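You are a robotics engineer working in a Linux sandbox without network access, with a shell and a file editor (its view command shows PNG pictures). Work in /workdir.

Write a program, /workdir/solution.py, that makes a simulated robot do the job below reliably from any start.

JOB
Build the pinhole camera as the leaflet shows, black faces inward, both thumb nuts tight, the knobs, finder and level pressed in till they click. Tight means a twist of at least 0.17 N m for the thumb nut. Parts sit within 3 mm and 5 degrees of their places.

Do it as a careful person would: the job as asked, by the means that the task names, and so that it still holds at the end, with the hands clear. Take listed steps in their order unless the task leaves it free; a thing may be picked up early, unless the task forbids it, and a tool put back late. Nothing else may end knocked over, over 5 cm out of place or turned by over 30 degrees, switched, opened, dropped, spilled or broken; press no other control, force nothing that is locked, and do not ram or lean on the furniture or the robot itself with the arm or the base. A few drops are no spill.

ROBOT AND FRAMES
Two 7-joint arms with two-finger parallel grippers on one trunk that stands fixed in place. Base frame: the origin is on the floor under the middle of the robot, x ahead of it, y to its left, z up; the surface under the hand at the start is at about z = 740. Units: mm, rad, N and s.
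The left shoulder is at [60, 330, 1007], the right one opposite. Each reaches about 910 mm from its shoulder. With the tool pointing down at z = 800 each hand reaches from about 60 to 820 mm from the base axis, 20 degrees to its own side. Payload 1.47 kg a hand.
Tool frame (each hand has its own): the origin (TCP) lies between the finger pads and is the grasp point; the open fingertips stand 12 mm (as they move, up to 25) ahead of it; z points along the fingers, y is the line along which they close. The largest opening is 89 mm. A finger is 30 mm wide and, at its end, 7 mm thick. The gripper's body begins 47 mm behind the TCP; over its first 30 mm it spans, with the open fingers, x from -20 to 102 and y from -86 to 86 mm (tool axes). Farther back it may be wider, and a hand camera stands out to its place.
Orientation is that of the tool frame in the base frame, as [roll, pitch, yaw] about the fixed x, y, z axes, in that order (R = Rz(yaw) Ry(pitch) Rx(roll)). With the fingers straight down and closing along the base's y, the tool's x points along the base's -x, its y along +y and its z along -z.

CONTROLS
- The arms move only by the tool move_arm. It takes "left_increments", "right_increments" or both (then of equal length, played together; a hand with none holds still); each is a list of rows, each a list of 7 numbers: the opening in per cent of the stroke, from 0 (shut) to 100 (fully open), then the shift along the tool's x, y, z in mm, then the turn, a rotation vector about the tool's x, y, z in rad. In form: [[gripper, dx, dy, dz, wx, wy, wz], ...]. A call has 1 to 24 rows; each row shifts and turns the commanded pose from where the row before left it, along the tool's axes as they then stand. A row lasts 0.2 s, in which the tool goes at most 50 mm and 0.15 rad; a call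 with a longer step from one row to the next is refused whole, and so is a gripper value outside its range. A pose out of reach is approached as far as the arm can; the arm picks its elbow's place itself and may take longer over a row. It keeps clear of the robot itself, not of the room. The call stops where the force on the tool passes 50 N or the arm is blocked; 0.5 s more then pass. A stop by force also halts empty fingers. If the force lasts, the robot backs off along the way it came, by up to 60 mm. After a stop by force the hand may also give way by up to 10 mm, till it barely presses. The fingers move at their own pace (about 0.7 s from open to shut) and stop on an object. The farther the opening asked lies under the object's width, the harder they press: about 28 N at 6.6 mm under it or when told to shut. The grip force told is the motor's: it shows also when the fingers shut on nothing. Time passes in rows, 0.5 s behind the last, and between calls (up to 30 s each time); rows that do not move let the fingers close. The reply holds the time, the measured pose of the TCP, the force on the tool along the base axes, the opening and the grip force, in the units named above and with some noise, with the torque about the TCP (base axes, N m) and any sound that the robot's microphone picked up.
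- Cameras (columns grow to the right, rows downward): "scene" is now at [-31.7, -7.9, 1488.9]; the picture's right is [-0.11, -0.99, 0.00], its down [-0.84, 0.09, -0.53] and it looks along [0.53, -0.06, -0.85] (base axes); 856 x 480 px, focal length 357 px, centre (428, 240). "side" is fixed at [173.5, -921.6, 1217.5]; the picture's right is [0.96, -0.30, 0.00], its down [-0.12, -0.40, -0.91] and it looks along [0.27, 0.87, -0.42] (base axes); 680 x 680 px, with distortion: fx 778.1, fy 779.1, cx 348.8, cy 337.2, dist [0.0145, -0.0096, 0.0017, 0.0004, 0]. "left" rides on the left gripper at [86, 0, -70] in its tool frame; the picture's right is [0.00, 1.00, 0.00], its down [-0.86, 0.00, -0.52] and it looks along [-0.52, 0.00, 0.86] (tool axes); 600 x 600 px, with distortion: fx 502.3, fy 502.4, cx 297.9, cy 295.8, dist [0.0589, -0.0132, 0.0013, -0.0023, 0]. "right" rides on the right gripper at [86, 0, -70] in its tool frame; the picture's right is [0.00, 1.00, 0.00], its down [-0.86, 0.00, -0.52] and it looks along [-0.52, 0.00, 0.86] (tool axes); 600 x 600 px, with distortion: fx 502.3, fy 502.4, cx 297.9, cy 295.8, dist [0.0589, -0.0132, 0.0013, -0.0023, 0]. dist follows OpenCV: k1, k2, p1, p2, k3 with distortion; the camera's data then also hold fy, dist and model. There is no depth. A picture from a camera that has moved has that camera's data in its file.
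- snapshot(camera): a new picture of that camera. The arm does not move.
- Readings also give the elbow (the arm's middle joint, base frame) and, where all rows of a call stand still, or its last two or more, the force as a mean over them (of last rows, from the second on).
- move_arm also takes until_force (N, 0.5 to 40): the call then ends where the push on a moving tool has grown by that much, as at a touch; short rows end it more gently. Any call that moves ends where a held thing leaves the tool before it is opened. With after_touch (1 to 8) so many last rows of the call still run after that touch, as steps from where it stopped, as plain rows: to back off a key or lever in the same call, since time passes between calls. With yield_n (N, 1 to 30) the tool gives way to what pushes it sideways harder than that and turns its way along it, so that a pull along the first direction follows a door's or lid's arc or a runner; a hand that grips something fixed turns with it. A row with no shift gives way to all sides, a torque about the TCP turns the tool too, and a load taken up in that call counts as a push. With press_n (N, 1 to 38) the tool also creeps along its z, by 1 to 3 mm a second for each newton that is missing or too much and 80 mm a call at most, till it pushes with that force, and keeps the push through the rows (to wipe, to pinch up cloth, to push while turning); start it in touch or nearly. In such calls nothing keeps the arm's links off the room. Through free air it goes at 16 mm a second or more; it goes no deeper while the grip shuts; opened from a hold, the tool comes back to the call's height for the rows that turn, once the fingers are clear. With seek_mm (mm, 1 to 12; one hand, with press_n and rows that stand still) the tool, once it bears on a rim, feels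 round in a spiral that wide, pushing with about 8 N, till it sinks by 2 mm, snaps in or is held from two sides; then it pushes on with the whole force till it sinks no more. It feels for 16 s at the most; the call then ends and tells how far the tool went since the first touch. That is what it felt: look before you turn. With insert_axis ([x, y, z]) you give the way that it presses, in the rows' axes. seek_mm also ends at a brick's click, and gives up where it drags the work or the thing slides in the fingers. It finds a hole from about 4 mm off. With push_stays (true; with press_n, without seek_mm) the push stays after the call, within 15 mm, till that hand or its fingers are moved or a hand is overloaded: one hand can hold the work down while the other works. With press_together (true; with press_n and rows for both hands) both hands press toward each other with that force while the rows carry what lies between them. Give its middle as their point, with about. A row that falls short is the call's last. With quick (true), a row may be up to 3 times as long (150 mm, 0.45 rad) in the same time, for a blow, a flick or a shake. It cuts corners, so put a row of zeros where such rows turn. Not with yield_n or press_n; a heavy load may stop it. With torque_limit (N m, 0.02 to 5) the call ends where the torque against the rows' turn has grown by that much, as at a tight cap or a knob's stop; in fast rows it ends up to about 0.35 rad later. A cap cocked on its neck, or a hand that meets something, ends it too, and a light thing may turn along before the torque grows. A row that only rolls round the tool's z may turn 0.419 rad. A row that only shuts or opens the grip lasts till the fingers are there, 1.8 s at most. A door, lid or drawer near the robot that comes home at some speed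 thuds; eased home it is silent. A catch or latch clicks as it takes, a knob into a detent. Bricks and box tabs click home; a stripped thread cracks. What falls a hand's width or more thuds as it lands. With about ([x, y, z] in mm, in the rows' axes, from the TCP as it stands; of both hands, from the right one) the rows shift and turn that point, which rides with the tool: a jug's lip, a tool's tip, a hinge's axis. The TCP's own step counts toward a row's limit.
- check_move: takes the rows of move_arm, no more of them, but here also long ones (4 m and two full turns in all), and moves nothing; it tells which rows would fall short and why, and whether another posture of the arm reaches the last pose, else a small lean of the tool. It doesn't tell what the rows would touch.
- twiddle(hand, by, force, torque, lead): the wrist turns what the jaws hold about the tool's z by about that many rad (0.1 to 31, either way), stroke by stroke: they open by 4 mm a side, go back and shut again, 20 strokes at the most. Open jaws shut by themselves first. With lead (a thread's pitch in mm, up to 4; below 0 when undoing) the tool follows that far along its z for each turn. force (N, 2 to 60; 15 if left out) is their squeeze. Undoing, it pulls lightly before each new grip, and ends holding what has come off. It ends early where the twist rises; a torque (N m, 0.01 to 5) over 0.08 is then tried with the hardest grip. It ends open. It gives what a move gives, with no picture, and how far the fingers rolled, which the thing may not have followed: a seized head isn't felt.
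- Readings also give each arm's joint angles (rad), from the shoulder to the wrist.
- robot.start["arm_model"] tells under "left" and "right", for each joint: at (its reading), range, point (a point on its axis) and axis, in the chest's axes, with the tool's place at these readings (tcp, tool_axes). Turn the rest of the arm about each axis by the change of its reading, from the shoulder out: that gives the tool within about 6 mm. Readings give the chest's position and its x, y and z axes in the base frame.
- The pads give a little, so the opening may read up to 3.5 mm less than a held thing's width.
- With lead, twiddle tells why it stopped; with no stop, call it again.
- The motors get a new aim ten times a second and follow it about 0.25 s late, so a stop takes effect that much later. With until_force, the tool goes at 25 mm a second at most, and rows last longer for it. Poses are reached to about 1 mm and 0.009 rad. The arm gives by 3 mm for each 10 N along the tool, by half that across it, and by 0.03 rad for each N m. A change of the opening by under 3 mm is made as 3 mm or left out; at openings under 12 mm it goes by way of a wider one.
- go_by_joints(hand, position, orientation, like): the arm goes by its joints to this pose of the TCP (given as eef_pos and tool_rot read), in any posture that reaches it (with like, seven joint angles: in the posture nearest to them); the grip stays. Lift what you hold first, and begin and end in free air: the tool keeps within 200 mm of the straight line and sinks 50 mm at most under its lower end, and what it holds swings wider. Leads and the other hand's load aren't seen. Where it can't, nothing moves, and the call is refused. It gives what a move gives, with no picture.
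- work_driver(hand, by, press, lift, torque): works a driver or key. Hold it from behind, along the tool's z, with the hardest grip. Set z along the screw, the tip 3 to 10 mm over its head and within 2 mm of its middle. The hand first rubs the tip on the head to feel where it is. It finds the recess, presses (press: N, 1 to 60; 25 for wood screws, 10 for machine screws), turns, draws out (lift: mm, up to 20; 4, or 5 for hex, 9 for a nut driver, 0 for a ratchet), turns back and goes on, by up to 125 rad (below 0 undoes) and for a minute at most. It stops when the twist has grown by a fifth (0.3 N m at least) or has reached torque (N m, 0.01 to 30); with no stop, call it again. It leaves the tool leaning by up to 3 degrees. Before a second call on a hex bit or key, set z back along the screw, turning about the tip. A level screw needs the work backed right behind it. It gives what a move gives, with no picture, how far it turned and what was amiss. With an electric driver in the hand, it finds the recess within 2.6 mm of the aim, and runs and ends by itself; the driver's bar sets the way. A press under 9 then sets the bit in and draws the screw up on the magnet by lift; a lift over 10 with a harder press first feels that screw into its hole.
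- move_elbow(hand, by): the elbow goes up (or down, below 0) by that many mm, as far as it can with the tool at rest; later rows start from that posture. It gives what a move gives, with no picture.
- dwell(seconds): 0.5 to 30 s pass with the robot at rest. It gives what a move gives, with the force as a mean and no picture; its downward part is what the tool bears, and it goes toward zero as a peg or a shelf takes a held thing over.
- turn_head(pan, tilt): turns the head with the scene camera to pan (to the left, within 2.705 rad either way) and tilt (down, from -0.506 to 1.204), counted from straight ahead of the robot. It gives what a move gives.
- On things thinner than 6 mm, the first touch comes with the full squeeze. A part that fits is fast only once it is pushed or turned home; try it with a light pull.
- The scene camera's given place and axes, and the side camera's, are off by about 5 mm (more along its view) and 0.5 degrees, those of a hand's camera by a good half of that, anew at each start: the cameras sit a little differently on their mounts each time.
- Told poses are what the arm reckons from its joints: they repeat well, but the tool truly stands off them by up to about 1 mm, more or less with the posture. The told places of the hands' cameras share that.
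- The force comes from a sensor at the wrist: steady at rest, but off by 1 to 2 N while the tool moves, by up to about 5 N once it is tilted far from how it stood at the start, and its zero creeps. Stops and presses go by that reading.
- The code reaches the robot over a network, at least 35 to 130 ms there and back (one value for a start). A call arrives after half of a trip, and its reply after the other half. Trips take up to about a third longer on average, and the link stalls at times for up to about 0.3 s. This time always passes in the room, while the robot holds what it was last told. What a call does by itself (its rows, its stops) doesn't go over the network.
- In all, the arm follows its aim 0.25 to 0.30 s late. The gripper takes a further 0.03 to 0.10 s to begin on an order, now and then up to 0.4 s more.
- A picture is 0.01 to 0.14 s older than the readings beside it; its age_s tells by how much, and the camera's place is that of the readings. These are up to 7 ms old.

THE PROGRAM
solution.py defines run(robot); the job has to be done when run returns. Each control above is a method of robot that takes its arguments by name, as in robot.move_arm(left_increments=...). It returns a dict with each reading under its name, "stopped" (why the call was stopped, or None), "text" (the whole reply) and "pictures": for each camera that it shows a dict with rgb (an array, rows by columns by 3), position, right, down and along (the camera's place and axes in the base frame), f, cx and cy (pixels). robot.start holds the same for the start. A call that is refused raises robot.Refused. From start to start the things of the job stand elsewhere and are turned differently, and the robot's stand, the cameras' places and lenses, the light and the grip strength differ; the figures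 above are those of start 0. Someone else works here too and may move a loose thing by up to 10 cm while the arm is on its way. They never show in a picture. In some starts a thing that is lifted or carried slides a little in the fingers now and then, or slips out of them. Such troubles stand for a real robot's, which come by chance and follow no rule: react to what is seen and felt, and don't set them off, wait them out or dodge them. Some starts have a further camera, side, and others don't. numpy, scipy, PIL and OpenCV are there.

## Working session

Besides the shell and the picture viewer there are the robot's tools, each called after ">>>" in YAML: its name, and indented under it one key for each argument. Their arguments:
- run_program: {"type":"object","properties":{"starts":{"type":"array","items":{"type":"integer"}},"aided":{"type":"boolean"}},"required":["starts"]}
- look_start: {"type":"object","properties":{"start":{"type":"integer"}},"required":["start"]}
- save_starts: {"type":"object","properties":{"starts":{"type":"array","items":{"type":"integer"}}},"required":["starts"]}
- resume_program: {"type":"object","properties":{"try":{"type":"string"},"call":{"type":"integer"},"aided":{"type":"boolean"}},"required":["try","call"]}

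Start 0 reads:
time: 0.0
left_eef_pos: [380.2, 95.1, 1118.6]
left_tool_rot: [-3.141, 0.0, 3.141]
left_ft_force: [0.0, 0.0, 0.0]
left_moment: [0.0, 0.0, 0.0]
left_finger_gap: 88.8
left_gripper_force: 0.2
left_joint angles: [0.866, -0.265, -0.194, 1.876, -0.051, 1.527, -2.461]
left_elbow: [50.0, 357.0, 1303.0]
right_eef_pos: [366.3, -140.4, 1118.1]
right_tool_rot: [-3.14, 0.002, -3.141]
right_ft_force: [0.0, 0.0, 0.0]
right_moment: [0.0, 0.0, 0.0]
right_finger_gap: 88.8
right_gripper_force: 0.0
right_joint angles: [1.059, -0.421, -0.38, 1.983, -0.154, 1.553, -2.429]
right_elbow: [40.1, -405.0, 1294.2]
chest position: [0.2, 0.0, 1007.0]
chest axes: [[1.0, 0.0, 0.0], [0.0, 1.0, 0.0], [0.0, 0.0, 1.0]]
head pan, tilt: [-0.112, 1.012]
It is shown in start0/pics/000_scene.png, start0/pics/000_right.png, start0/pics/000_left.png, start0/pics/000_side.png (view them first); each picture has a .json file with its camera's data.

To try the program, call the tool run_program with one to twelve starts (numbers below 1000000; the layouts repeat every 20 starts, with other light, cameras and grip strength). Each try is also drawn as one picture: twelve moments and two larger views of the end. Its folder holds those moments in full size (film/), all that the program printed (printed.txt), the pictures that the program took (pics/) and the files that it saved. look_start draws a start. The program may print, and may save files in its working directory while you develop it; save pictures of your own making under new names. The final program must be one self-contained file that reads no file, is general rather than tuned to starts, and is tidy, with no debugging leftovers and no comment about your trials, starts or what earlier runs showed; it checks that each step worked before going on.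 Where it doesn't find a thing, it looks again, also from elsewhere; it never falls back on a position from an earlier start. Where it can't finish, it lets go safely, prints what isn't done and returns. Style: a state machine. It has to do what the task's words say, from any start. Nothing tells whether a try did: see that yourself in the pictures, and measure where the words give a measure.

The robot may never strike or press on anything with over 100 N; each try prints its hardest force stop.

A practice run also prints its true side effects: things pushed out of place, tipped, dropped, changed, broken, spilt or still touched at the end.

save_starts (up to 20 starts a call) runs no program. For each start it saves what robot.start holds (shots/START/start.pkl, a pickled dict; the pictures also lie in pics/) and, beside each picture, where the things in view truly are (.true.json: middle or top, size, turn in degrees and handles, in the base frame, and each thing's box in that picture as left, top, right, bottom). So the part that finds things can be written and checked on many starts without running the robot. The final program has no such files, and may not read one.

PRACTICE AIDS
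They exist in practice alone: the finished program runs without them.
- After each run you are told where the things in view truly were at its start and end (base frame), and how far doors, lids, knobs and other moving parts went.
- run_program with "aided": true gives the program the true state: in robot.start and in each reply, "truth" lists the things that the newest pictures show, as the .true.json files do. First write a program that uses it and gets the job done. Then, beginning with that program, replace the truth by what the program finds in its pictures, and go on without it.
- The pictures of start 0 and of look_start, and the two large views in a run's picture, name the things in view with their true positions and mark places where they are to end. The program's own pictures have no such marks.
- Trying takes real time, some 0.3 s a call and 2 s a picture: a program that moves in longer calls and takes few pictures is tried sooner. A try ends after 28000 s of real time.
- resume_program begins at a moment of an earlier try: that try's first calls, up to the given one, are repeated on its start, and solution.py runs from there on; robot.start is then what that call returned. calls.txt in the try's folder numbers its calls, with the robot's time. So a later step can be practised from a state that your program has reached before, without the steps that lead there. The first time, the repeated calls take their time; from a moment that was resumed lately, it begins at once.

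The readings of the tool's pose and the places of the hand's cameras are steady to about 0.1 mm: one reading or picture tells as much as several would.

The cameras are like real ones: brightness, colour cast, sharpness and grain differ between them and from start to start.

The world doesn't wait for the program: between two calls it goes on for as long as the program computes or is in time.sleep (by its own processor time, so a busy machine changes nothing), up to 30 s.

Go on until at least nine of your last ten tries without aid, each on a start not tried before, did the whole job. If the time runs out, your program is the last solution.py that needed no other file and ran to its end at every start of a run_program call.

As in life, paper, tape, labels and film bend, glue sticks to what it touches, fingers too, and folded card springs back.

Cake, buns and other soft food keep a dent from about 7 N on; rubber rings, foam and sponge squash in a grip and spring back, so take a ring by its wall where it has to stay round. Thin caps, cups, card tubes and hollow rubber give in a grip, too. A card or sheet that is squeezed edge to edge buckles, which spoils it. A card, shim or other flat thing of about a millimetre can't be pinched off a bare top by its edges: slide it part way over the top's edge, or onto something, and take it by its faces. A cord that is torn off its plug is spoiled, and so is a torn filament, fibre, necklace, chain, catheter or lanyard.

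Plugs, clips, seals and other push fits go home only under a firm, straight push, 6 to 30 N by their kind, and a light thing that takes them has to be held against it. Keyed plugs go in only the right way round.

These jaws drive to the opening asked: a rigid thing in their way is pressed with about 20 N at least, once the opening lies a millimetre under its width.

```bash
cd /workdir; ls -laR . | head -50; for f in start0/pics/*.json; do echo $f; cat $f; echo; done; nproc; free -g; python3 -c "import cv2, scipy, numpy; print(cv2.__version__, scipy.__version__, numpy.__version__)"; python3 --version
```

```text
.:
total 16
drwxr-xr-x  4 agent agent 4096 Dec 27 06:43 .
drwxr-xr-x 22 root  root  4096 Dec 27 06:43 ..
drwxr-xr-x  2 agent agent 4096 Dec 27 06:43 pics
drwxr-xr-x  3 agent agent 4096 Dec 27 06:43 start0

./pics:
total 8
drwxr-xr-x 2 agent agent 4096 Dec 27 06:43 .
drwxr-xr-x 4 agent agent 4096 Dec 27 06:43 ..

./start0:
total 12
drwxr-xr-x 3 agent agent 4096 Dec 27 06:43 .
drwxr-xr-x 4 agent agent 4096 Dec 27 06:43 ..
drwxr-xr-x 2 agent agent 4096 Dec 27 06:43 pics

./start0/pics:
total 2208
drwxr-xr-x 2 agent agent   4096 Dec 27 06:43 .
drwxr-xr-x 3 agent agent   4096 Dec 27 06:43 ..
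-rw-r--r-- 1 agent agent    271 Jan  1  1970 000_left.json
-rw-r--r-- 1 agent agent 524359 Jan  1  1970 000_left.png
-rw-r--r-- 1 agent agent    275 Jan  1  1970 000_right.json
-rw-r--r-- 1 agent agent 443149 Jan  1  1970 000_right.png
-rw-r--r-- 1 agent agent    196 Jan  1  1970 000_scene.json
-rw-r--r-- 1 agent agent 601698 Jan  1  1970 000_scene.png
-rw-r--r-- 1 agent agent    275 Jan  1  1970 000_side.json
-rw-r--r-- 1 agent agent 655544 Jan  1  1970 000_side.png
start0/pics/000_left.json
{"position": [292.9, 95.3, 1188.9], "right": [-0.0002, 1.0, 0.002], "down": [0.8557, -0.0008, 0.5175], "along": [0.5175, 0.0018, -0.8557], "f": 502.3, "cx": 297.9, "cy": 295.8, "fy": 502.4, "dist": [0.0589, -0.0132, 0.0013, -0.0023, 0], "model": "radial", "age_s": 0.044}
start0/pics/000_right.json
{"position": [279.6, -140.1, 1186.6], "right": [0.0008, 1.0, -0.0003], "down": [0.8553, -0.0005, 0.5183], "along": [0.5183, -0.0007, -0.8553], "f": 502.3, "cx": 297.9, "cy": 295.8, "fy": 502.4, "dist": [0.0589, -0.0132, 0.0013, -0.0023, 0], "model": "radial", "age_s": 0.029}
start0/pics/000_scene.json
{"position": [-31.7, -7.9, 1488.9], "right": [-0.1107, -0.9939, 0.0], "down": [-0.8429, 0.0939, -0.5298], "along": [0.5265, -0.0587, -0.8481], "f": 357.0, "cx": 428.0, "cy": 240.0, "age_s": 0.036}
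start0/pics/000_side.json
{"position": [173.5, -921.6, 1217.5], "right": [0.9553, -0.2956, 0.0], "down": [-0.1231, -0.3979, -0.9091], "along": [0.2687, 0.8685, -0.4165], "f": 778.1, "cx": 348.8, "cy": 337.2, "fy": 779.1, "dist": [0.0145, -0.0096, 0.0017, 0.0004, 0], "model": "radial", "age_s": 0.102}
2
               total        used        free      shared  buff/cache   available
Mem:               3           0           3           0           0           3
Swap:              0           0           0
4.12.0 1.16.1 2.3.5
Python 3.13.15
```

View /workdir/start0/pics/000_scene.png

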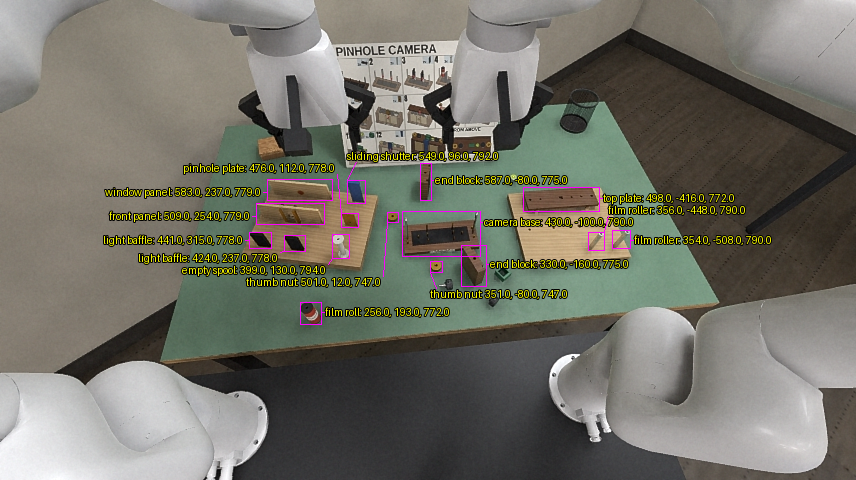

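View /workdir/start0/pics/000_right.png

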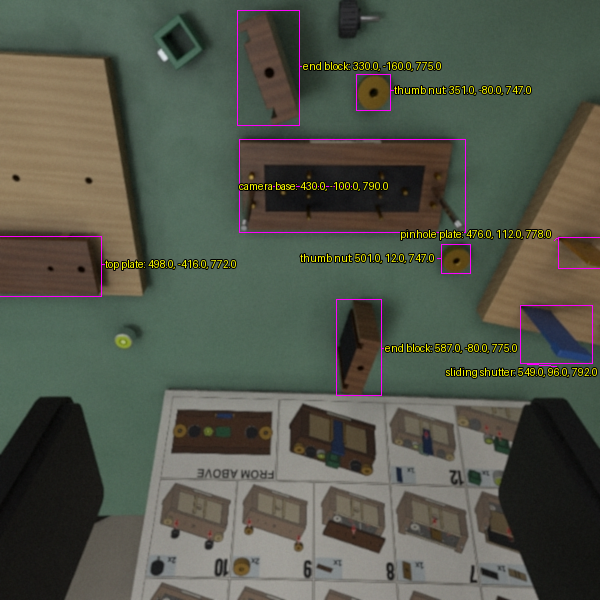

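View /workdir/start0/pics/000_left.png

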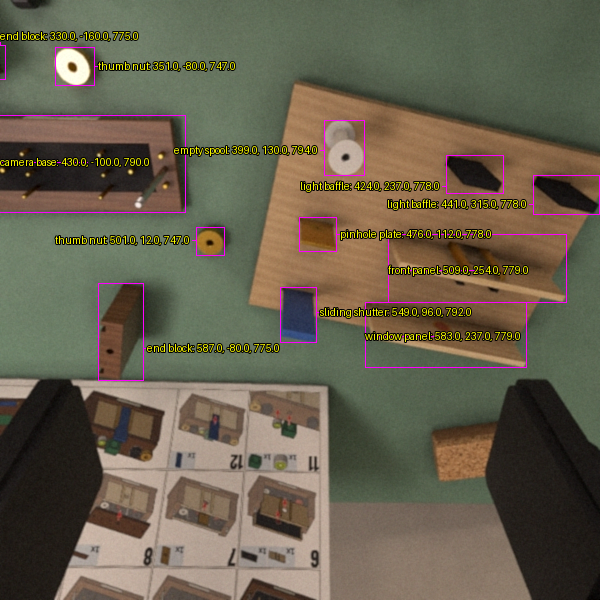

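View /workdir/start0/pics/000_side.png

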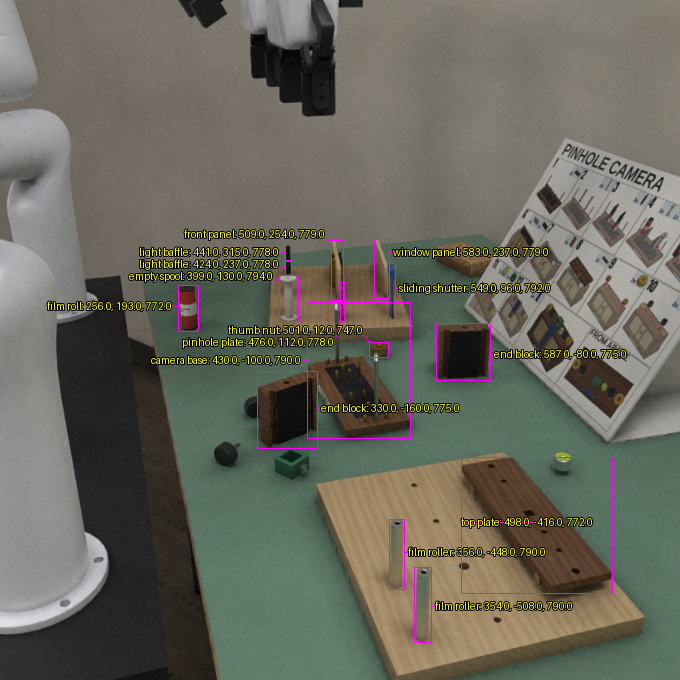

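>>> save_starts:
  starts: [0,1,2,3,4,5,6,7,8,9,10,11,12,13,14,15,16,17,18,19]

```text
shots/0: start.pkl, pics/000_scene.true.json, pics/000_right.true.json, pics/000_left.true.json, pics/000_side.true.json
shots/1: start.pkl, pics/000_scene.true.json, pics/000_right.true.json, pics/000_left.true.json, pics/000_side.true.json
shots/2: start.pkl, pics/000_scene.true.json, pics/000_right.true.json, pics/000_left.true.json, pics/000_side.true.json
shots/3: start.pkl, pics/000_scene.true.json, pics/000_right.true.json, pics/000_left.true.json, pics/000_side.true.json
shots/4: start.pkl, pics/000_scene.true.json, pics/000_right.true.json, pics/000_left.true.json, pics/000_side.true.json
shots/5: start.pkl, pics/000_scene.true.json, pics/000_right.true.json, pics/000_left.true.json, pics/000_side.true.json
shots/6: start.pkl, pics/000_scene.true.json, pics/000_right.true.json, pics/000_left.true.json, pics/000_side.true.json
shots/7: start.pkl, pics/000_scene.true.json, pics/000_right.true.json, pics/000_left.true.json, pics/000_side.true.json
shots/8: start.pkl, pics/000_scene.true.json, pics/000_right.true.json, pics/000_left.true.json, pics/000_side.true.json
shots/9: start.pkl, pics/000_scene.true.json, pics/000_right.true.json, pics/000_left.true.json, pics/000_side.true.json
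shots/10: start.pkl, pics/000_scene.true.json, pics/000_right.true.json, pics/000_left.true.json, pics/000_side.true.json
shots/11: start.pkl, pics/000_scene.true.json, pics/000_right.true.json, pics/000_left.true.json, pics/000_side.true.json
shots/12: start.pkl, pics/000_scene.true.json, pics/000_right.true.json, pics/000_left.true.json, pics/000_side.true.json
shots/13: start.pkl, pics/000_scene.true.json, pics/000_right.true.json, pics/000_left.true.json, pics/000_side.true.json
shots/14: start.pkl, pics/000_scene.true.json, pics/000_right.true.json, pics/000_left.true.json, pics/000_side.true.json
shots/15: start.pkl, pics/000_scene.true.json, pics/000_right.true.json, pics/000_left.true.json, pics/000_side.true.json
shots/16: start.pkl, pics/000_scene.true.json, pics/000_right.true.json, pics/000_left.true.json, pics/000_side.true.json
shots/17: start.pkl, pics/000_scene.true.json, pics/000_right.true.json, pics/000_left.true.json, pics/000_side.true.json
shots/18: start.pkl, pics/000_scene.true.json, pics/000_right.true.json, pics/000_left.true.json, pics/000_side.true.json
shots/19: start.pkl, pics/000_scene.true.json, pics/000_right.true.json, pics/000_left.true.json, pics/000_side.true.json
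```

```bash
cd /workdir; ls -la shots/0 shots/0/pics shots/1/pics; cat shots/0/pics/000_scene.true.json; echo; cat shots/0/pics/000_right.true.json; echo; python3 - <<'E'
import pickle
s=pickle.load(open('shots/0/start.pkl','rb'))
for k,v in s.items():
    if k=='pictures':
        for c,p in v.items():
            print(c,{a:(b if a!='rgb' else b.shape) for a,b in p.items()})
    else: print(k,repr(v))
E
```

```text
shots/0:
total 4688
drwxr-xr-x  3 agent agent    4096 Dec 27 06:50 .
drwxr-xr-x 22 agent agent    4096 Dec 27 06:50 ..
drwxr-xr-x  2 agent agent    4096 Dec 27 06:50 pics
-rw-r--r--  1 agent agent 4785253 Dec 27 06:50 start.pkl

shots/0/pics:
total 2264
drwxr-xr-x 2 agent agent   4096 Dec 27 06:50 .
drwxr-xr-x 3 agent agent   4096 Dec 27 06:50 ..
-rw-r--r-- 1 agent agent    271 Jan  1  1970 000_left.json
-rw-r--r-- 1 agent agent 539330 Jan  1  1970 000_left.png
-rw-r--r-- 1 agent agent   2625 Jan  1  1970 000_left.true.json
-rw-r--r-- 1 agent agent    275 Jan  1  1970 000_right.json
-rw-r--r-- 1 agent agent 454192 Jan  1  1970 000_right.png
-rw-r--r-- 1 agent agent   2516 Jan  1  1970 000_right.true.json
-rw-r--r-- 1 agent agent    196 Jan  1  1970 000_scene.json
-rw-r--r-- 1 agent agent 608848 Jan  1  1970 000_scene.png
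-rw-r--r-- 1 agent agent   2750 Jan  1  1970 000_scene.true.json
-rw-r--r-- 1 agent agent    275 Jan  1  1970 000_side.json
-rw-r--r-- 1 agent agent 670963 Jan  1  1970 000_side.png
-rw-r--r-- 1 agent agent   2721 Jan  1  1970 000_side.true.json

shots/1/pics:
total 2108
drwxr-xr-x 2 agent agent   4096 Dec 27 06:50 .
drwxr-xr-x 3 agent agent   4096 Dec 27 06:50 ..
-rw-r--r-- 1 agent agent    270 Jan  1  1970 000_left.json
-rw-r--r-- 1 agent agent 435185 Jan  1  1970 000_left.png
-rw-r--r-- 1 agent agent   2477 Jan  1  1970 000_left.true.json
-rw-r--r-- 1 agent agent    273 Jan  1  1970 000_right.json
-rw-r--r-- 1 agent agent 406334 Jan  1  1970 000_right.png
-rw-r--r-- 1 agent agent   2444 Jan  1  1970 000_right.true.json
-rw-r--r-- 1 agent agent    195 Jan  1  1970 000_scene.json
-rw-r--r-- 1 agent agent 561564 Jan  1  1970 000_scene.png
-rw-r--r-- 1 agent agent   2742 Jan  1  1970 000_scene.true.json
-rw-r--r-- 1 agent agent    272 Jan  1  1970 000_side.json
-rw-r--r-- 1 agent agent 703216 Jan  1  1970 000_side.png
-rw-r--r-- 1 agent agent   2741 Jan  1  1970 000_side.true.json
{"time_s": 0.0, "things": [{"name": "camera base", "centre": [430.0, -100.0, 790.0], "size": [180.0, 80.0, 101.0], "yaw": -90.0, "tilt": 0, "foot_top_z": [740.0, 841.0], "box": [402, 211, 480, 256]}, {"name": "end block", "centre": [330.0, -160.0, 775.0], "size": [20.0, 66.0, 70.0], "yaw": 109.0, "tilt": 0, "foot_top_z": [740.0, 810.0], "box": [461, 245, 486, 286]}, {"name": "light baffle", "centre": [441.0, 315.0, 778.0], "size": [8.0, 29.0, 68.0], "yaw": -13.0, "tilt": 0, "foot_top_z": [744.0, 812.0], "box": [249, 232, 271, 248]}, {"name": "film roller", "centre": [356.0, -448.0, 790.0], "size": [10.0, 10.0, 64.0], "yaw": -91.0, "tilt": 0, "foot_top_z": [758.0, 822.0], "box": [588, 232, 604, 250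]}, {"name": "end block", "centre": [587.0, -80.0, 775.0], "size": [20.0, 66.0, 70.0], "yaw": 77.0, "tilt": 0, "foot_top_z": [740.0, 810.0], "box": [420, 163, 431, 200]}, {"name": "light baffle", "centre": [424.0, 237.0, 778.0], "size": [8.0, 29.0, 68.0], "yaw": -13.0, "tilt": 0, "foot_top_z": [744.0, 812.0], "box": [284, 235, 305, 251]}, {"name": "film roller", "centre": [354.0, -508.0, 790.0], "size": [10.0, 10.0, 64.0], "yaw": -91.0, "tilt": 0, "foot_top_z": [758.0, 822.0], "box": [612, 230, 630, 248]}, {"name": "film roll", "centre": [256.0, 193.0, 772.0], "size": [25.0, 25.0, 65.0], "yaw": -66.0, "tilt": 0, "foot_top_z": [740.0, 805.0], "box": [300, 302, 321, 324]}, {"name": "empty spool", "centre": [399.0, 130.0, 794.0], "size": [25.0, 25.0, 65.0], "yaw": -103.0, "tilt": 0, "foot_top_z": [762.0, 827.0], "box": [332, 234, 349, 258]}, {"name": "front panel", "centre": [509.0, 254.0, 779.0], "size": [149.0, 18.0, 70.0], "yaw": -103.0, "tilt": 0, "foot_top_z": [744.0, 813.0], "box": [256, 203, 324, 224]}, {"name": "window panel", "centre": [583.0, 237.0, 779.0], "size": [149.0, 6.0, 70.0], "yaw": -103.0, "tilt": 0, "foot_top_z": [744.0, 813.0], "box": [267, 179, 332, 200]}, {"name": "pinhole plate", "centre": [476.0, 112.0, 778.0], "size": [30.0, 3.0, 69.0], "yaw": -103.0, "tilt": 1, "foot_top_z": [744.0, 813.0], "box": [341, 213, 358, 227]}, {"name": "sliding shutter", "centre": [549.0, 96.0, 792.0], "size": [30.0, 8.0, 96.0], "yaw": -103.0, "tilt": 2, "foot_top_z": [744.0, 840.0], "box": [347, 180, 365, 203]}, {"name": "top plate", "centre": [498.0, -416.0, 772.0], "size": [180.0, 56.0, 8.0], "yaw": -91.0, "tilt": 0, "foot_top_z": [768.0, 776.0], "box": [523, 187, 599, 211]}, {"name": "thumb nut", "centre": [501.0, 12.0, 747.0], "size": [25.0, 25.0, 14.0], "yaw": -26.0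, "tilt": 0, "foot_top_z": [740.0, 754.0], "box": [387, 212, 398, 222]}, {"name": "thumb nut", "centre": [351.0, -80.0, 747.0], "size": [25.0, 25.0, 14.0], "yaw": 151.0, "tilt": 0, "foot_top_z": [740.0, 754.0], "box": [430, 261, 442, 272]}]}
{"time_s": 0.0, "things": [{"name": "camera base", "centre": [430.0, -100.0, 790.0], "size": [180.0, 80.0, 101.0], "yaw": -90.0, "tilt": 0, "foot_top_z": [740.0, 841.0], "box": [239, 139, 465, 232]}, {"name": "end block", "centre": [330.0, -160.0, 775.0], "size": [20.0, 66.0, 70.0], "yaw": 109.0, "tilt": 0, "foot_top_z": [740.0, 810.0], "box": [237, 10, 299, 125]}, {"name": "light baffle", "centre": [441.0, 315.0, 778.0], "size": [8.0, 29.0, 68.0], "yaw": -13.0, "tilt": 0, "foot_top_z": [744.0, 812.0]}, {"name": "film roller", "centre": [356.0, -448.0, 790.0], "size": [10.0, 10.0, 64.0], "yaw": -91.0, "tilt": 0, "foot_top_z": [758.0, 822.0]}, {"name": "end block", "centre": [587.0, -80.0, 775.0], "size": [20.0, 66.0, 70.0], "yaw": 77.0, "tilt": 0, "foot_top_z": [740.0, 810.0], "box": [336, 299, 381, 395]}, {"name": "light baffle", "centre": [424.0, 237.0, 778.0], "size": [8.0, 29.0, 68.0], "yaw": -13.0, "tilt": 0, "foot_top_z": [744.0, 812.0]}, {"name": "film roller", "centre": [354.0, -508.0, 790.0], "size": [10.0, 10.0, 64.0], "yaw": -91.0, "tilt": 0, "foot_top_z": [758.0, 822.0]}, {"name": "film roll", "centre": [256.0, 193.0, 772.0], "size": [25.0, 25.0, 65.0], "yaw": -66.0, "tilt": 0, "foot_top_z": [740.0, 805.0]}, {"name": "empty spool", "centre": [399.0, 130.0, 794.0], "size": [25.0, 25.0, 65.0], "yaw": -103.0, "tilt": 0, "foot_top_z": [762.0, 827.0]}, {"name": "front panel", "centre": [509.0, 254.0, 779.0], "size": [149.0, 18.0, 70.0], "yaw": -103.0, "tilt": 0, "foot_top_z": [744.0, 813.0]}, {"name": "window panel", "centre":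 [583.0, 237.0, 779.0], "size": [149.0, 6.0, 70.0], "yaw": -103.0, "tilt": 0, "foot_top_z": [744.0, 813.0]}, {"name": "pinhole plate", "centre": [476.0, 112.0, 778.0], "size": [30.0, 3.0, 69.0], "yaw": -103.0, "tilt": 1, "foot_top_z": [744.0, 813.0], "box": [558, 237, 603, 268]}, {"name": "sliding shutter", "centre": [549.0, 96.0, 792.0], "size": [30.0, 8.0, 96.0], "yaw": -103.0, "tilt": 2, "foot_top_z": [744.0, 840.0], "box": [520, 305, 592, 363]}, {"name": "top plate", "centre": [498.0, -416.0, 772.0], "size": [180.0, 56.0, 8.0], "yaw": -91.0, "tilt": 0, "foot_top_z": [768.0, 776.0], "box": [-10, 236, 101, 296]}, {"name": "thumb nut", "centre": [501.0, 12.0, 747.0], "size": [25.0, 25.0, 14.0], "yaw": -26.0, "tilt": 0, "foot_top_z": [740.0, 754.0], "box": [441, 244, 470, 273]}, {"name": "thumb nut", "centre": [351.0, -80.0, 747.0], "size": [25.0, 25.0, 14.0], "yaw": 151.0, "tilt": 0, "foot_top_z": [740.0, 754.0], "box": [356, 74, 390, 110]}]}
stopped None
text 'time: 0.0\nleft_eef_pos: [380.2, 95.1, 1118.6]\nleft_tool_rot: [-3.141, 0.0, 3.141]\nleft_ft_force: [0.0, 0.0, 0.0]\nleft_moment: [0.0, 0.0, 0.0]\nleft_finger_gap: 88.8\nleft_gripper_force: 0.2\nleft_joint angles: [0.866, -0.265, -0.194, 1.876, -0.051, 1.527, -2.461]\nleft_elbow: [50.0, 357.0, 1303.0]\nright_eef_pos: [366.3, -140.4, 1118.1]\nright_tool_rot: [-3.14, 0.002, -3.141]\nright_ft_force: [0.0, 0.0, 0.0]\nright_moment: [0.0, 0.0, 0.0]\nright_finger_gap: 88.8\nright_gripper_force: 0.0\nright_joint angles: [1.059, -0.421, -0.38, 1.983, -0.154, 1.553, -2.429]\nright_elbow: [40.1, -405.0, 1294.2]\nchest position: [0.2, 0.0, 1007.0]\nchest axes: [[1.0, 0.0, 0.0], [0.0, 1.0, 0.0], [0.0, 0.0, 1.0]]\nhead pan, tilt: [-0.112, 1.012]'
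time 0.0
left_eef_pos [380.2, 95.1, 1118.6]
left_tool_rot [-3.141, 0.0, 3.141]
left_ft_force [0.0, 0.0, 0.0]
left_moment [0.0, 0.0, 0.0]
left_finger_gap 88.8
left_gripper_force 0.2
left_joint angles [0.866, -0.265, -0.194, 1.876, -0.051, 1.527, -2.461]
left_elbow [50.0, 357.0, 1303.0]
right_eef_pos [366.3, -140.4, 1118.1]
right_tool_rot [-3.14, 0.002, -3.141]
right_ft_force [0.0, 0.0, 0.0]
right_moment [0.0, 0.0, 0.0]
right_finger_gap 88.8
right_gripper_force 0.0
right_joint angles [1.059, -0.421, -0.38, 1.983, -0.154, 1.553, -2.429]
right_elbow [40.1, -405.0, 1294.2]
chest position [0.2, 0.0, 1007.0]
chest axes [[1.0, 0.0, 0.0], [0.0, 1.0, 0.0], [0.0, 0.0, 1.0]]
head pan, tilt [-0.112, 1.012]
scene {'position': array([ -31.7,   -7.9, 1488.9]), 'right': array([-0.1107, -0.9939,  0.    ]), 'down': array([-0.8429,  0.0939, -0.5298]), 'along': array([ 0.5265, -0.0587, -0.8481]), 'f': 357.0, 'cx': 428.0, 'cy': 240.0, 'age_s': 0.036, 'rgb': (480, 856, 3)}
right {'position': array([ 279.6, -140.1, 1186.6]), 'right': array([ 8.e-04,  1.e+00, -3.e-04]), 'down': array([ 8.553e-01, -5.000e-04,  5.183e-01]), 'along': array([ 5.183e-01, -7.000e-04, -8.553e-01]), 'f': 502.3, 'cx': 297.9, 'cy': 295.8, 'fy': 502.4, 'dist': array([ 0.0589, -0.0132,  0.0013, -0.0023,  0.    ]), 'model': 'radial', 'age_s': 0.029, 'rgb': (600, 600, 3)}
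left {'position': array([ 292.9,   95.3, 1188.9]), 'right': array([-2.e-04,  1.e+00,  2.e-03]), 'down': array([ 8.557e-01, -8.000e-04,  5.175e-01]), 'along': array([ 0.5175,  0.0018, -0.8557]), 'f': 502.3, 'cx': 297.9, 'cy': 295.8, 'fy': 502.4, 'dist': array([ 0.0589, -0.0132,  0.0013, -0.0023,  0.    ]), 'model': 'radial', 'age_s': 0.044, 'rgb': (600, 600, 3)}
side {'position': array([ 173.5, -921.6, 1217.5]), 'right': array([ 0.9553, -0.2956,  0.    ]), 'down': array([-0.1231, -0.3979, -0.9091]), 'along': array([ 0.2687,  0.8685, -0.4165]), 'f': 778.1, 'cx': 348.8, 'cy': 337.2, 'fy': 779.1, 'dist': array([ 0.0145, -0.0096,  0.0017,  0.0004,  0.    ]), 'model': 'radial', 'age_s': 0.102, 'rgb': (680, 680, 3)}
arm_model {'left': {'at': [0.86516, -0.26494, -0.19321, 1.87536, -0.05079, 1.52681, -2.46022], 'range': [[-3.05433, 3.05433], [-2.02458, 2.05949], [-3.05433, 3.05433], [-0.05236, 3.15905], [-3.05433, 3.05433], [-1.65806, 3.10669], [-3.05433, 3.05433]], 'point': [[60.0, 330.0, 0.0], [60.0, 330.0, 0.0], [10.2, 388.4, 282.8], [50.2, 357.1, 296.3], [321.2, 142.6, 358.4], [321.2, 142.6, 358.4], [380.2, 94.8, 261.4]], 'axis': [[0.0, 0.0, -1.0], [0.7612, 0.6485, 0.0], [0.1698, -0.1993, -0.9651], [0.6269, 0.7775, -0.0503], [-0.7763, 0.6288, 0.0443], [0.6294, 0.7771, 0.0004], [0.0, -0.0005, 1.0]], 'slides': [False, False, False, False, False, False, False], 'tcp': [380.2, 94.9, 111.6], 'tool_axes': [[-1.0, -0.0006, 0.0], [-0.0006, 1.0, 0.0005], [0.0, 0.0005, -1.0]]}, 'right': {'at': [1.05889, -0.42028, -0.38083, 1.982, -0.15394, 1.55334, -2.4302], 'range': [[-3.05433, 3.05433], [-2.02458, 2.05949], [-3.05433, 3.05433], [-0.05236, 3.15905], [-3.05433, 3.05433], [-1.65806, 3.10669], [-3.05433, 3.05433]], 'point': [[60.0, -330.0, 0.0], [60.0, -330.0, 0.0], [1.4, -434.2, 267.5],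 [40.2, -405.0, 287.4], [308.4, -189.5, 357.9], [308.4, -189.5, 357.9], [366.1, -140.0, 260.9]], 'axis': [[0.0, 0.0, 1.0], [-0.8718, 0.4899, 0.0], [-0.1999, -0.3557, 0.913], [-0.6431, 0.7506, 0.1517], [0.7575, 0.6526, -0.0177], [-0.6527, 0.7576, -0.0017], [0.0009, -0.0015, -1.0]], 'slides': [False, False, False, False, False, False, False], 'tcp': [366.2, -140.3, 111.1], 'tool_axes': [[-1.0, 0.0003, -0.0009], [0.0003, 1.0, -0.0015], [0.0009, -0.0015, -1.0]]}}
```

```bash
cd /workdir; mkdir -p v; python3 - <<'E'
from PIL import Image
ims=[Image.open(f'shots/{i}/pics/000_scene.png').crop((130,20,750,400)) for i in range(20)]
for k in range(0,20,6):
    sub=ims[k:k+6]
    M=Image.new('RGB',(620*2,380*3))
    for j,im in enumerate(sub): M.paste(im,((j%2)*620,(j//2)*380))
    M.save(f'v/sc{k}.png')
E
```

```text
(no output)
```

View /workdir/v/sc0.png

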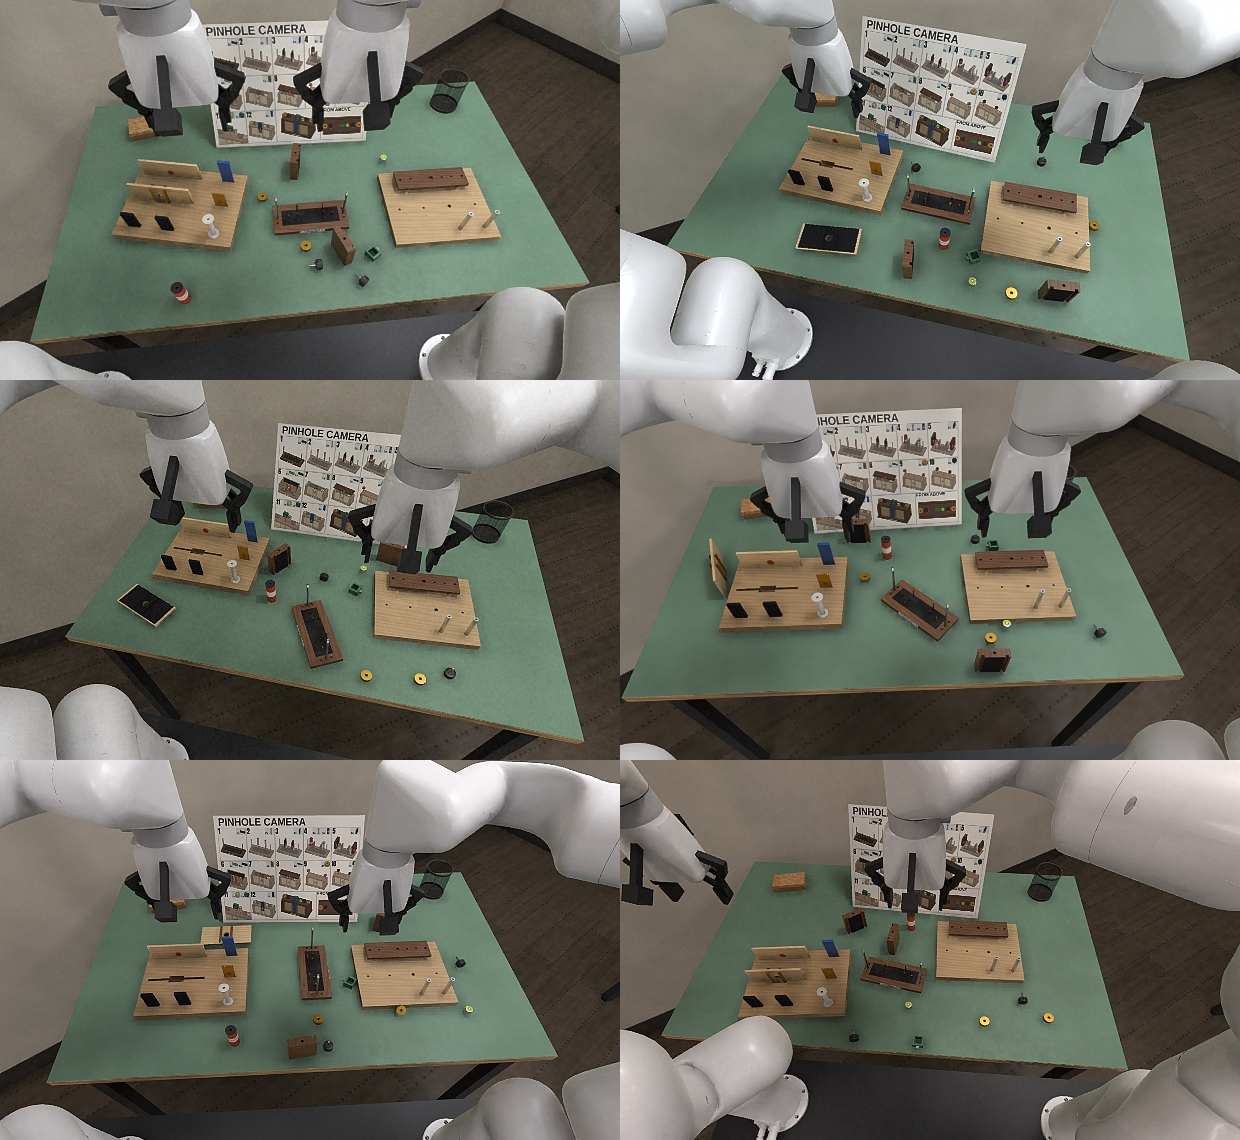

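>>> look_start:
  start: 1

```text
time: 0.0
left_eef_pos: [470.2, 301.8, 1018.1]
left_tool_rot: [-3.141, 0.0, -3.14]
left_ft_force: [0.0, 0.0, 0.0]
left_moment: [0.0, 0.0, 0.0]
left_finger_gap: 88.8
left_gripper_force: 0.0
left_joint angles: [1.299, -0.499, -1.025, 2.107, -0.435, 1.335, -2.698]
left_elbow: [71.9, 453.9, 1277.0]
right_eef_pos: [436.1, -154.4, 1038.7]
right_tool_rot: [3.141, -0.002, -3.14]
right_ft_force: [0.0, 0.0, 0.0]
right_moment: [0.0, 0.0, 0.0]
right_finger_gap: 88.8
right_gripper_force: 0.2
right_joint angles: [1.452, -0.361, -0.871, 2.054, -0.281, 1.337, -2.461]
right_elbow: [90.9, -406.0, 1293.1]
chest position: [-0.1, 0.1, 1006.9]
chest axes: [[1.0, 0.0004, 0.0], [-0.0004, 1.0, 0.0], [0.0, 0.0, 1.0]]
head pan, tilt: [0.234, 1.026]
pictures: runs/002_start1/pics/000_scene.png, runs/002_start1/pics/000_right.png, runs/002_start1/pics/000_left.png, runs/002_start1/pics/000_side.png
```

View /workdir/v/sc6.png

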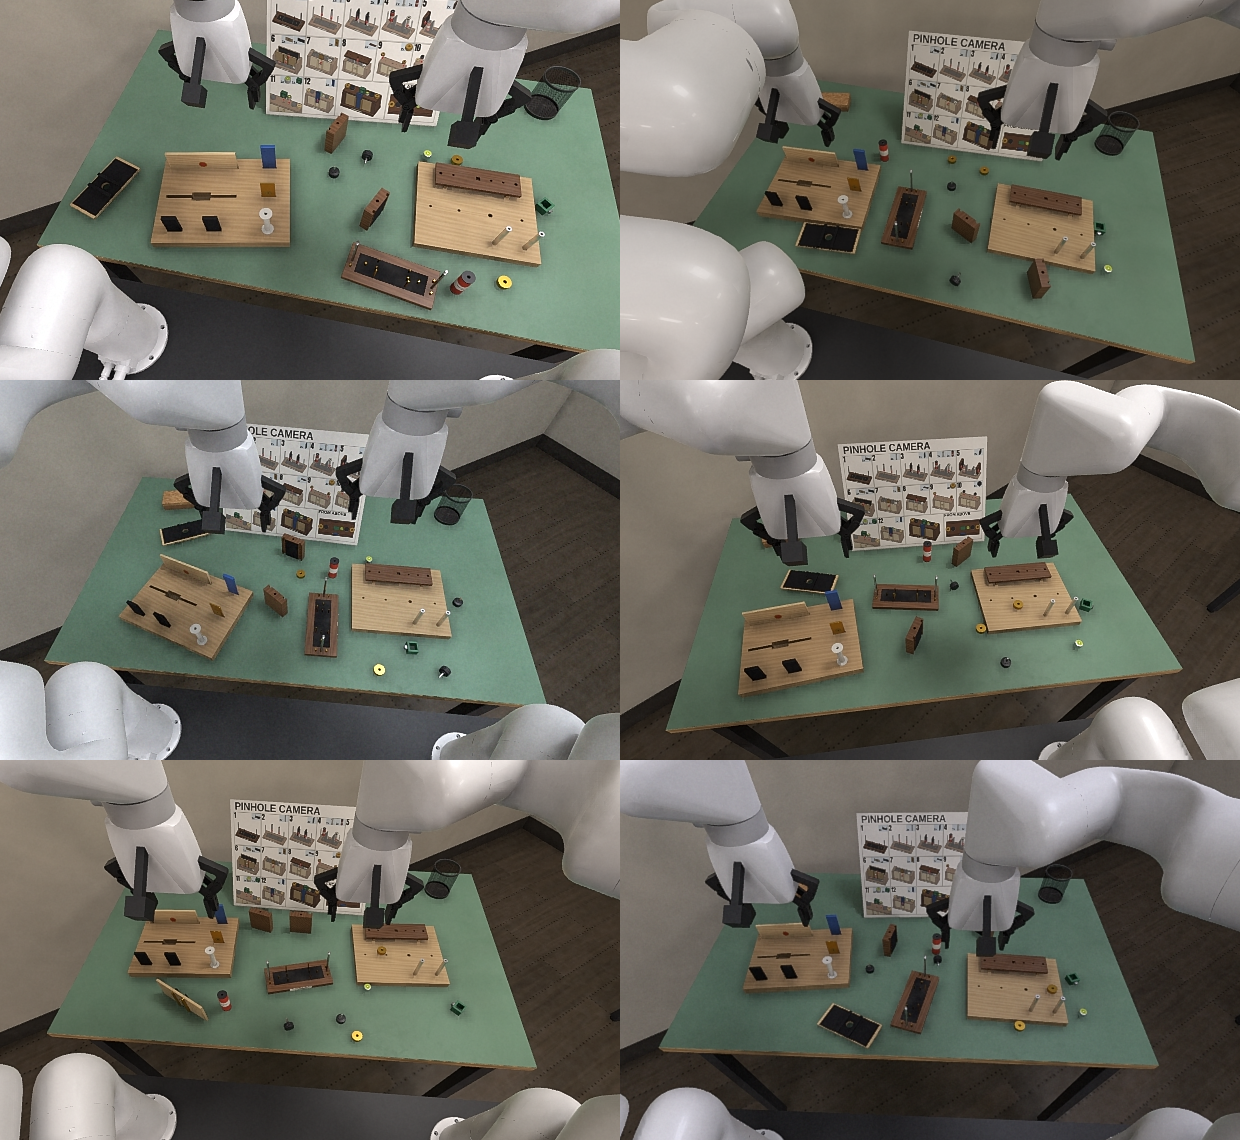

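View /workdir/v/sc12.png

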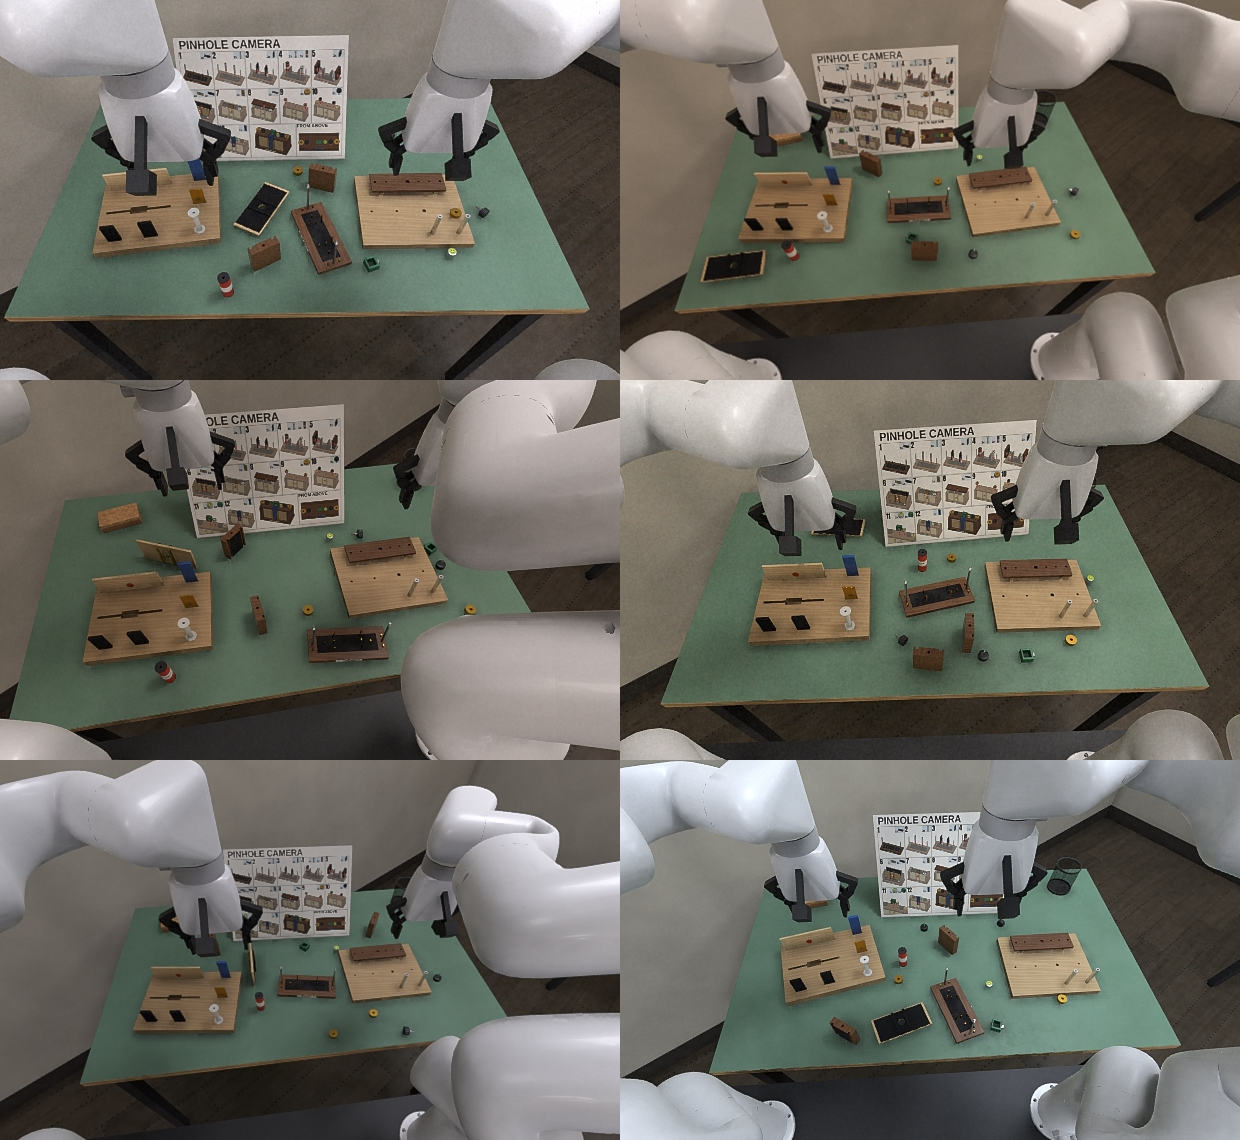

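```bash
cd /workdir; python3 - <<'E'
import json,glob,pickle
for i in range(20):
    d={}
    for c in ['scene','left','right','side']:
        try: t=json.load(open(f'shots/{i}/pics/000_{c}.true.json'))['things']
        except Exception as e: continue
        for x in t: d[(x['name'],tuple(x['centre']))]=x
    print('==',i, ' | '.join(f"{x['name'].split()[-1] if x['name'] not in('front panel','top plate') else x['name']} {[int(v) for v in x['centre']]} y{x['yaw']:.0f} t{x['tilt']}" for x in d.values() if x['name'] not in ('light baffle','film roller','empty spool','pinhole plate','sliding shutter','window panel')), set(x['name'] for x in d.values())-set(['camera base','end block','light baffle','film roller','film roll','empty spool','front panel','window panel','pinhole plate','sliding shutter','top plate','thumb nut']))
E
```

```text
== 0 base [430, -100, 790] y-90 t0 | block [330, -160, 775] y109 t0 | block [587, -80, 775] y77 t0 | roll [256, 193, 772] y-66 t0 | front panel [509, 254, 779] y-103 t0 | top plate [498, -416, 772] y-91 t0 | nut [501, 12, 747] y-26 t0 | nut [351, -80, 747] y151 t0 set()
== 1 base [464, 74, 790] y88 t0 | block [281, 109, 775] y99 t0 | block [278, -223, 775] y6 t0 | roll [351, 39, 772] y-140 t0 | front panel [303, 314, 749] y96 t90 | top plate [522, -175, 772] y-90 t0 | nut [481, -316, 747] y118 t0 | nut [261, -130, 747] y-52 t0 set()
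== 2 base [437, 84, 790] y-153 t0 | block [725, -74, 775] y167 t0 | block [635, 226, 775] y54 t0 | roll [521, 221, 772] y90 t0 | front panel [427, 539, 749] y69 t90 | top plate [636, -168, 772] y-86 t0 | nut [362, -168, 747] y-101 t0 | nut [345, -49, 747] y-77 t0 set()
== 3 base [493, -31, 790] y-133 t0 | block [740, 126, 775] y-1 t0 | block [335, -179, 775] y-2 t0 | roll [677, 47, 772] y128 t0 | front panel [622, 471, 775] y19 t0 | top plate [622, -275, 772] y-90 t0 | nut [597, 102, 747] y-139 t0 | nut [404, -191, 747] y102 t0 set()
== 4 base [526, -84, 790] y1 t0 | block [705, -301, 775] y-114 t0 | block [288, -37, 775] y-173 t0 | roll [327, 126, 772] y-88 t0 | front panel [676, 169, 749] y-89 t90 | top plate [572, -325, 772] y-90 t0 | nut [373, -83, 747] y119 t0 | nut [390, -296, 751] y-75 t49 set()
== 5 base [426, 107, 790] y-100 t0 | block [597, 249, 775] y34 t0 | block [534, 119, 775] y-97 t0 | roll [612, 73, 772] y7 t0 | front panel [377, 425, 779] y-83 t0 | top plate [597, -136, 772] y-89 t0 | nut [297, -149, 747] y-148 t0 | nut [319, -319, 747] y85 t0 set()
== 6 base [272, -122, 790] y80 t0 | block [398, -72, 775] y63 t0 | block [585, 35, 775] y-112 t0 | roll [272, -252, 772] y-81 t0 | front panel [356, 513, 749] y-18 t90 | top plate [520, -285, 772] y-89 t0 | nut [583, -249, 747] y170 t0 | nut [299, -341, 747] y-57 t0 set()
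== 7 base [450, 171, 790] y2 t0 | block [440, 14, 775] y150 t0 | block [341, -167, 775] y106 t0 | roll [639, 284, 772] y142 t0 | front panel [342, 338, 749] y-84 t90 | top plate [572, -175, 772] y-90 t0 | nut [674, 89, 747] y130 t0 | nut [653, -8, 747] y81 t0 set()
== 8 base [362, -24, 790] y0 t0 | block [590, 74, 775] y-21 t0 | block [401, 101, 775] y142 t0 | roll [527, -45, 772] y151 t0 | front panel [644, 417, 749] y115 t90 | top plate [522, -225, 772] y-90 t0 | nut [514, 45, 747] y15 t0 | nut [248, -166, 747] y-150 t0 set()
== 9 base [541, -52, 790] y81 t0 | block [669, -234, 775] y-142 t0 | block [399, -59, 775] y61 t0 | roll [684, -130, 772] y-33 t0 | front panel [626, 216, 749] y75 t90 | top plate [572, -375, 772] y-90 t0 | nut [414, -234, 747] y38 t0 | nut [465, -345, 765] y-105 t0 set()
== 10 base [461, 34, 790] y-75 t0 | block [637, 39, 775] y178 t0 | block [638, 159, 775] y164 t0 | roll [356, 215, 772] y-109 t0 | front panel [348, 321, 775] y-119 t0 | top plate [627, -243, 772] y-87 t0 | nut [294, -123, 747] y126 t0 | nut [554, -198, 765] y4 t0 set()
== 11 base [454, 28, 790] y165 t0 | block [641, 111, 775] y75 t0 | block [714, -167, 775] y-42 t0 | roll [634, -23, 772] y46 t0 | front panel [374, 191, 749] y-114 t90 | top plate [572, -237, 772] y-93 t0 | nut [386, -233, 747] y-118 t0 | nut [491, -329, 765] y95 t0 set()
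== 12 base [483, -54, 790] y-161 t0 | block [638, -66, 775] y162 t0 | block [420, 68, 775] y-152 t0 | roll [349, 146, 772] y88 t0 | front panel [567, 82, 749] y152 t90 | top plate [622, -275, 772] y-90 t0 | nut [529, -373, 765] y-12 t0 | nut [688, -6, 747] y79 t0 set()
== 13 base [493, -57, 790] y-91 t0 | block [341, -60, 775] y174 t0 | block [655, 76, 775] y144 t0 | roll [371, 282, 772] y132 t0 | front panel [352, 428, 749] y-87 t90 | top plate [572, -310, 772] y-86 t0 | nut [372, -477, 747] y28 t0 | nut [590, -125, 747] y134 t0 set()
== 14 base [286, -178, 790] y-97 t0 | block [380, 12, 775] y98 t0 | block [615, 54, 775] y45 t0 | roll [276, 223, 772] y-74 t0 | front panel [601, 226, 775] y-114 t0 | top plate [527, -325, 772] y-90 t0 | nut [389, -107, 747] y146 t0 | nut [324, -497, 747] y54 t0 set()
== 15 base [506, -61, 790] y103 t0 | block [381, -125, 775] y83 t0 | block [319, -30, 775] y172 t0 | roll [608, -28, 772] y-130 t0 | front panel [770, 214, 749] y-95 t90 | top plate [572, -325, 772] y-90 t0 | nut [635, -111, 747] y-122 t0 | nut [368, -370, 747] y-31 t0 set()
== 16 base [527, -121, 790] y-100 t0 | block [733, 171, 775] y102 t0 | block [751, -394, 775] y-123 t0 | roll [471, 28, 772] y36 t0 | front panel [630, 45, 775] y-179 t0 | top plate [622, -375, 772] y-90 t0 | nut [403, -301, 747] y36 t0 | nut [351, -170, 747] y97 t0 set()
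== 17 base [333, -130, 790] y18 t0 | block [274, 163, 775] y-33 t0 | block [554, -130, 775] y126 t0 | roll [500, 10, 772] y31 t0 | front panel [302, 21, 749] y-71 t90 | top plate [532, -414, 772] y-89 t0 | nut [437, 25, 747] y-121 t0 | nut [345, -427, 747] y1 t0 set()
== 18 base [476, -67, 790] y10 t0 | block [729, -317, 775] y2 t0 | block [649, -125, 775] y-90 t0 | roll [349, -110, 772] y-167 t0 | front panel [515, 385, 775] y10 t0 | top plate [587, -297, 772] y-96 t0 | nut [652, -186, 747] y72 t0 | nut [610, 12, 747] y156 t0 set()
== 19 base [470, 20, 790] y-1 t0 | block [364, 221, 775] y-114 t0 | block [324, -131, 775] y-139 t0 | roll [336, 388, 772] y150 t0 | front panel [534, 433, 779] y-89 t0 | top plate [572, -225, 772] y-90 t0 | nut [347, 37, 747] y-91 t0 | nut [548, -349, 765] y92 t0 set()
```

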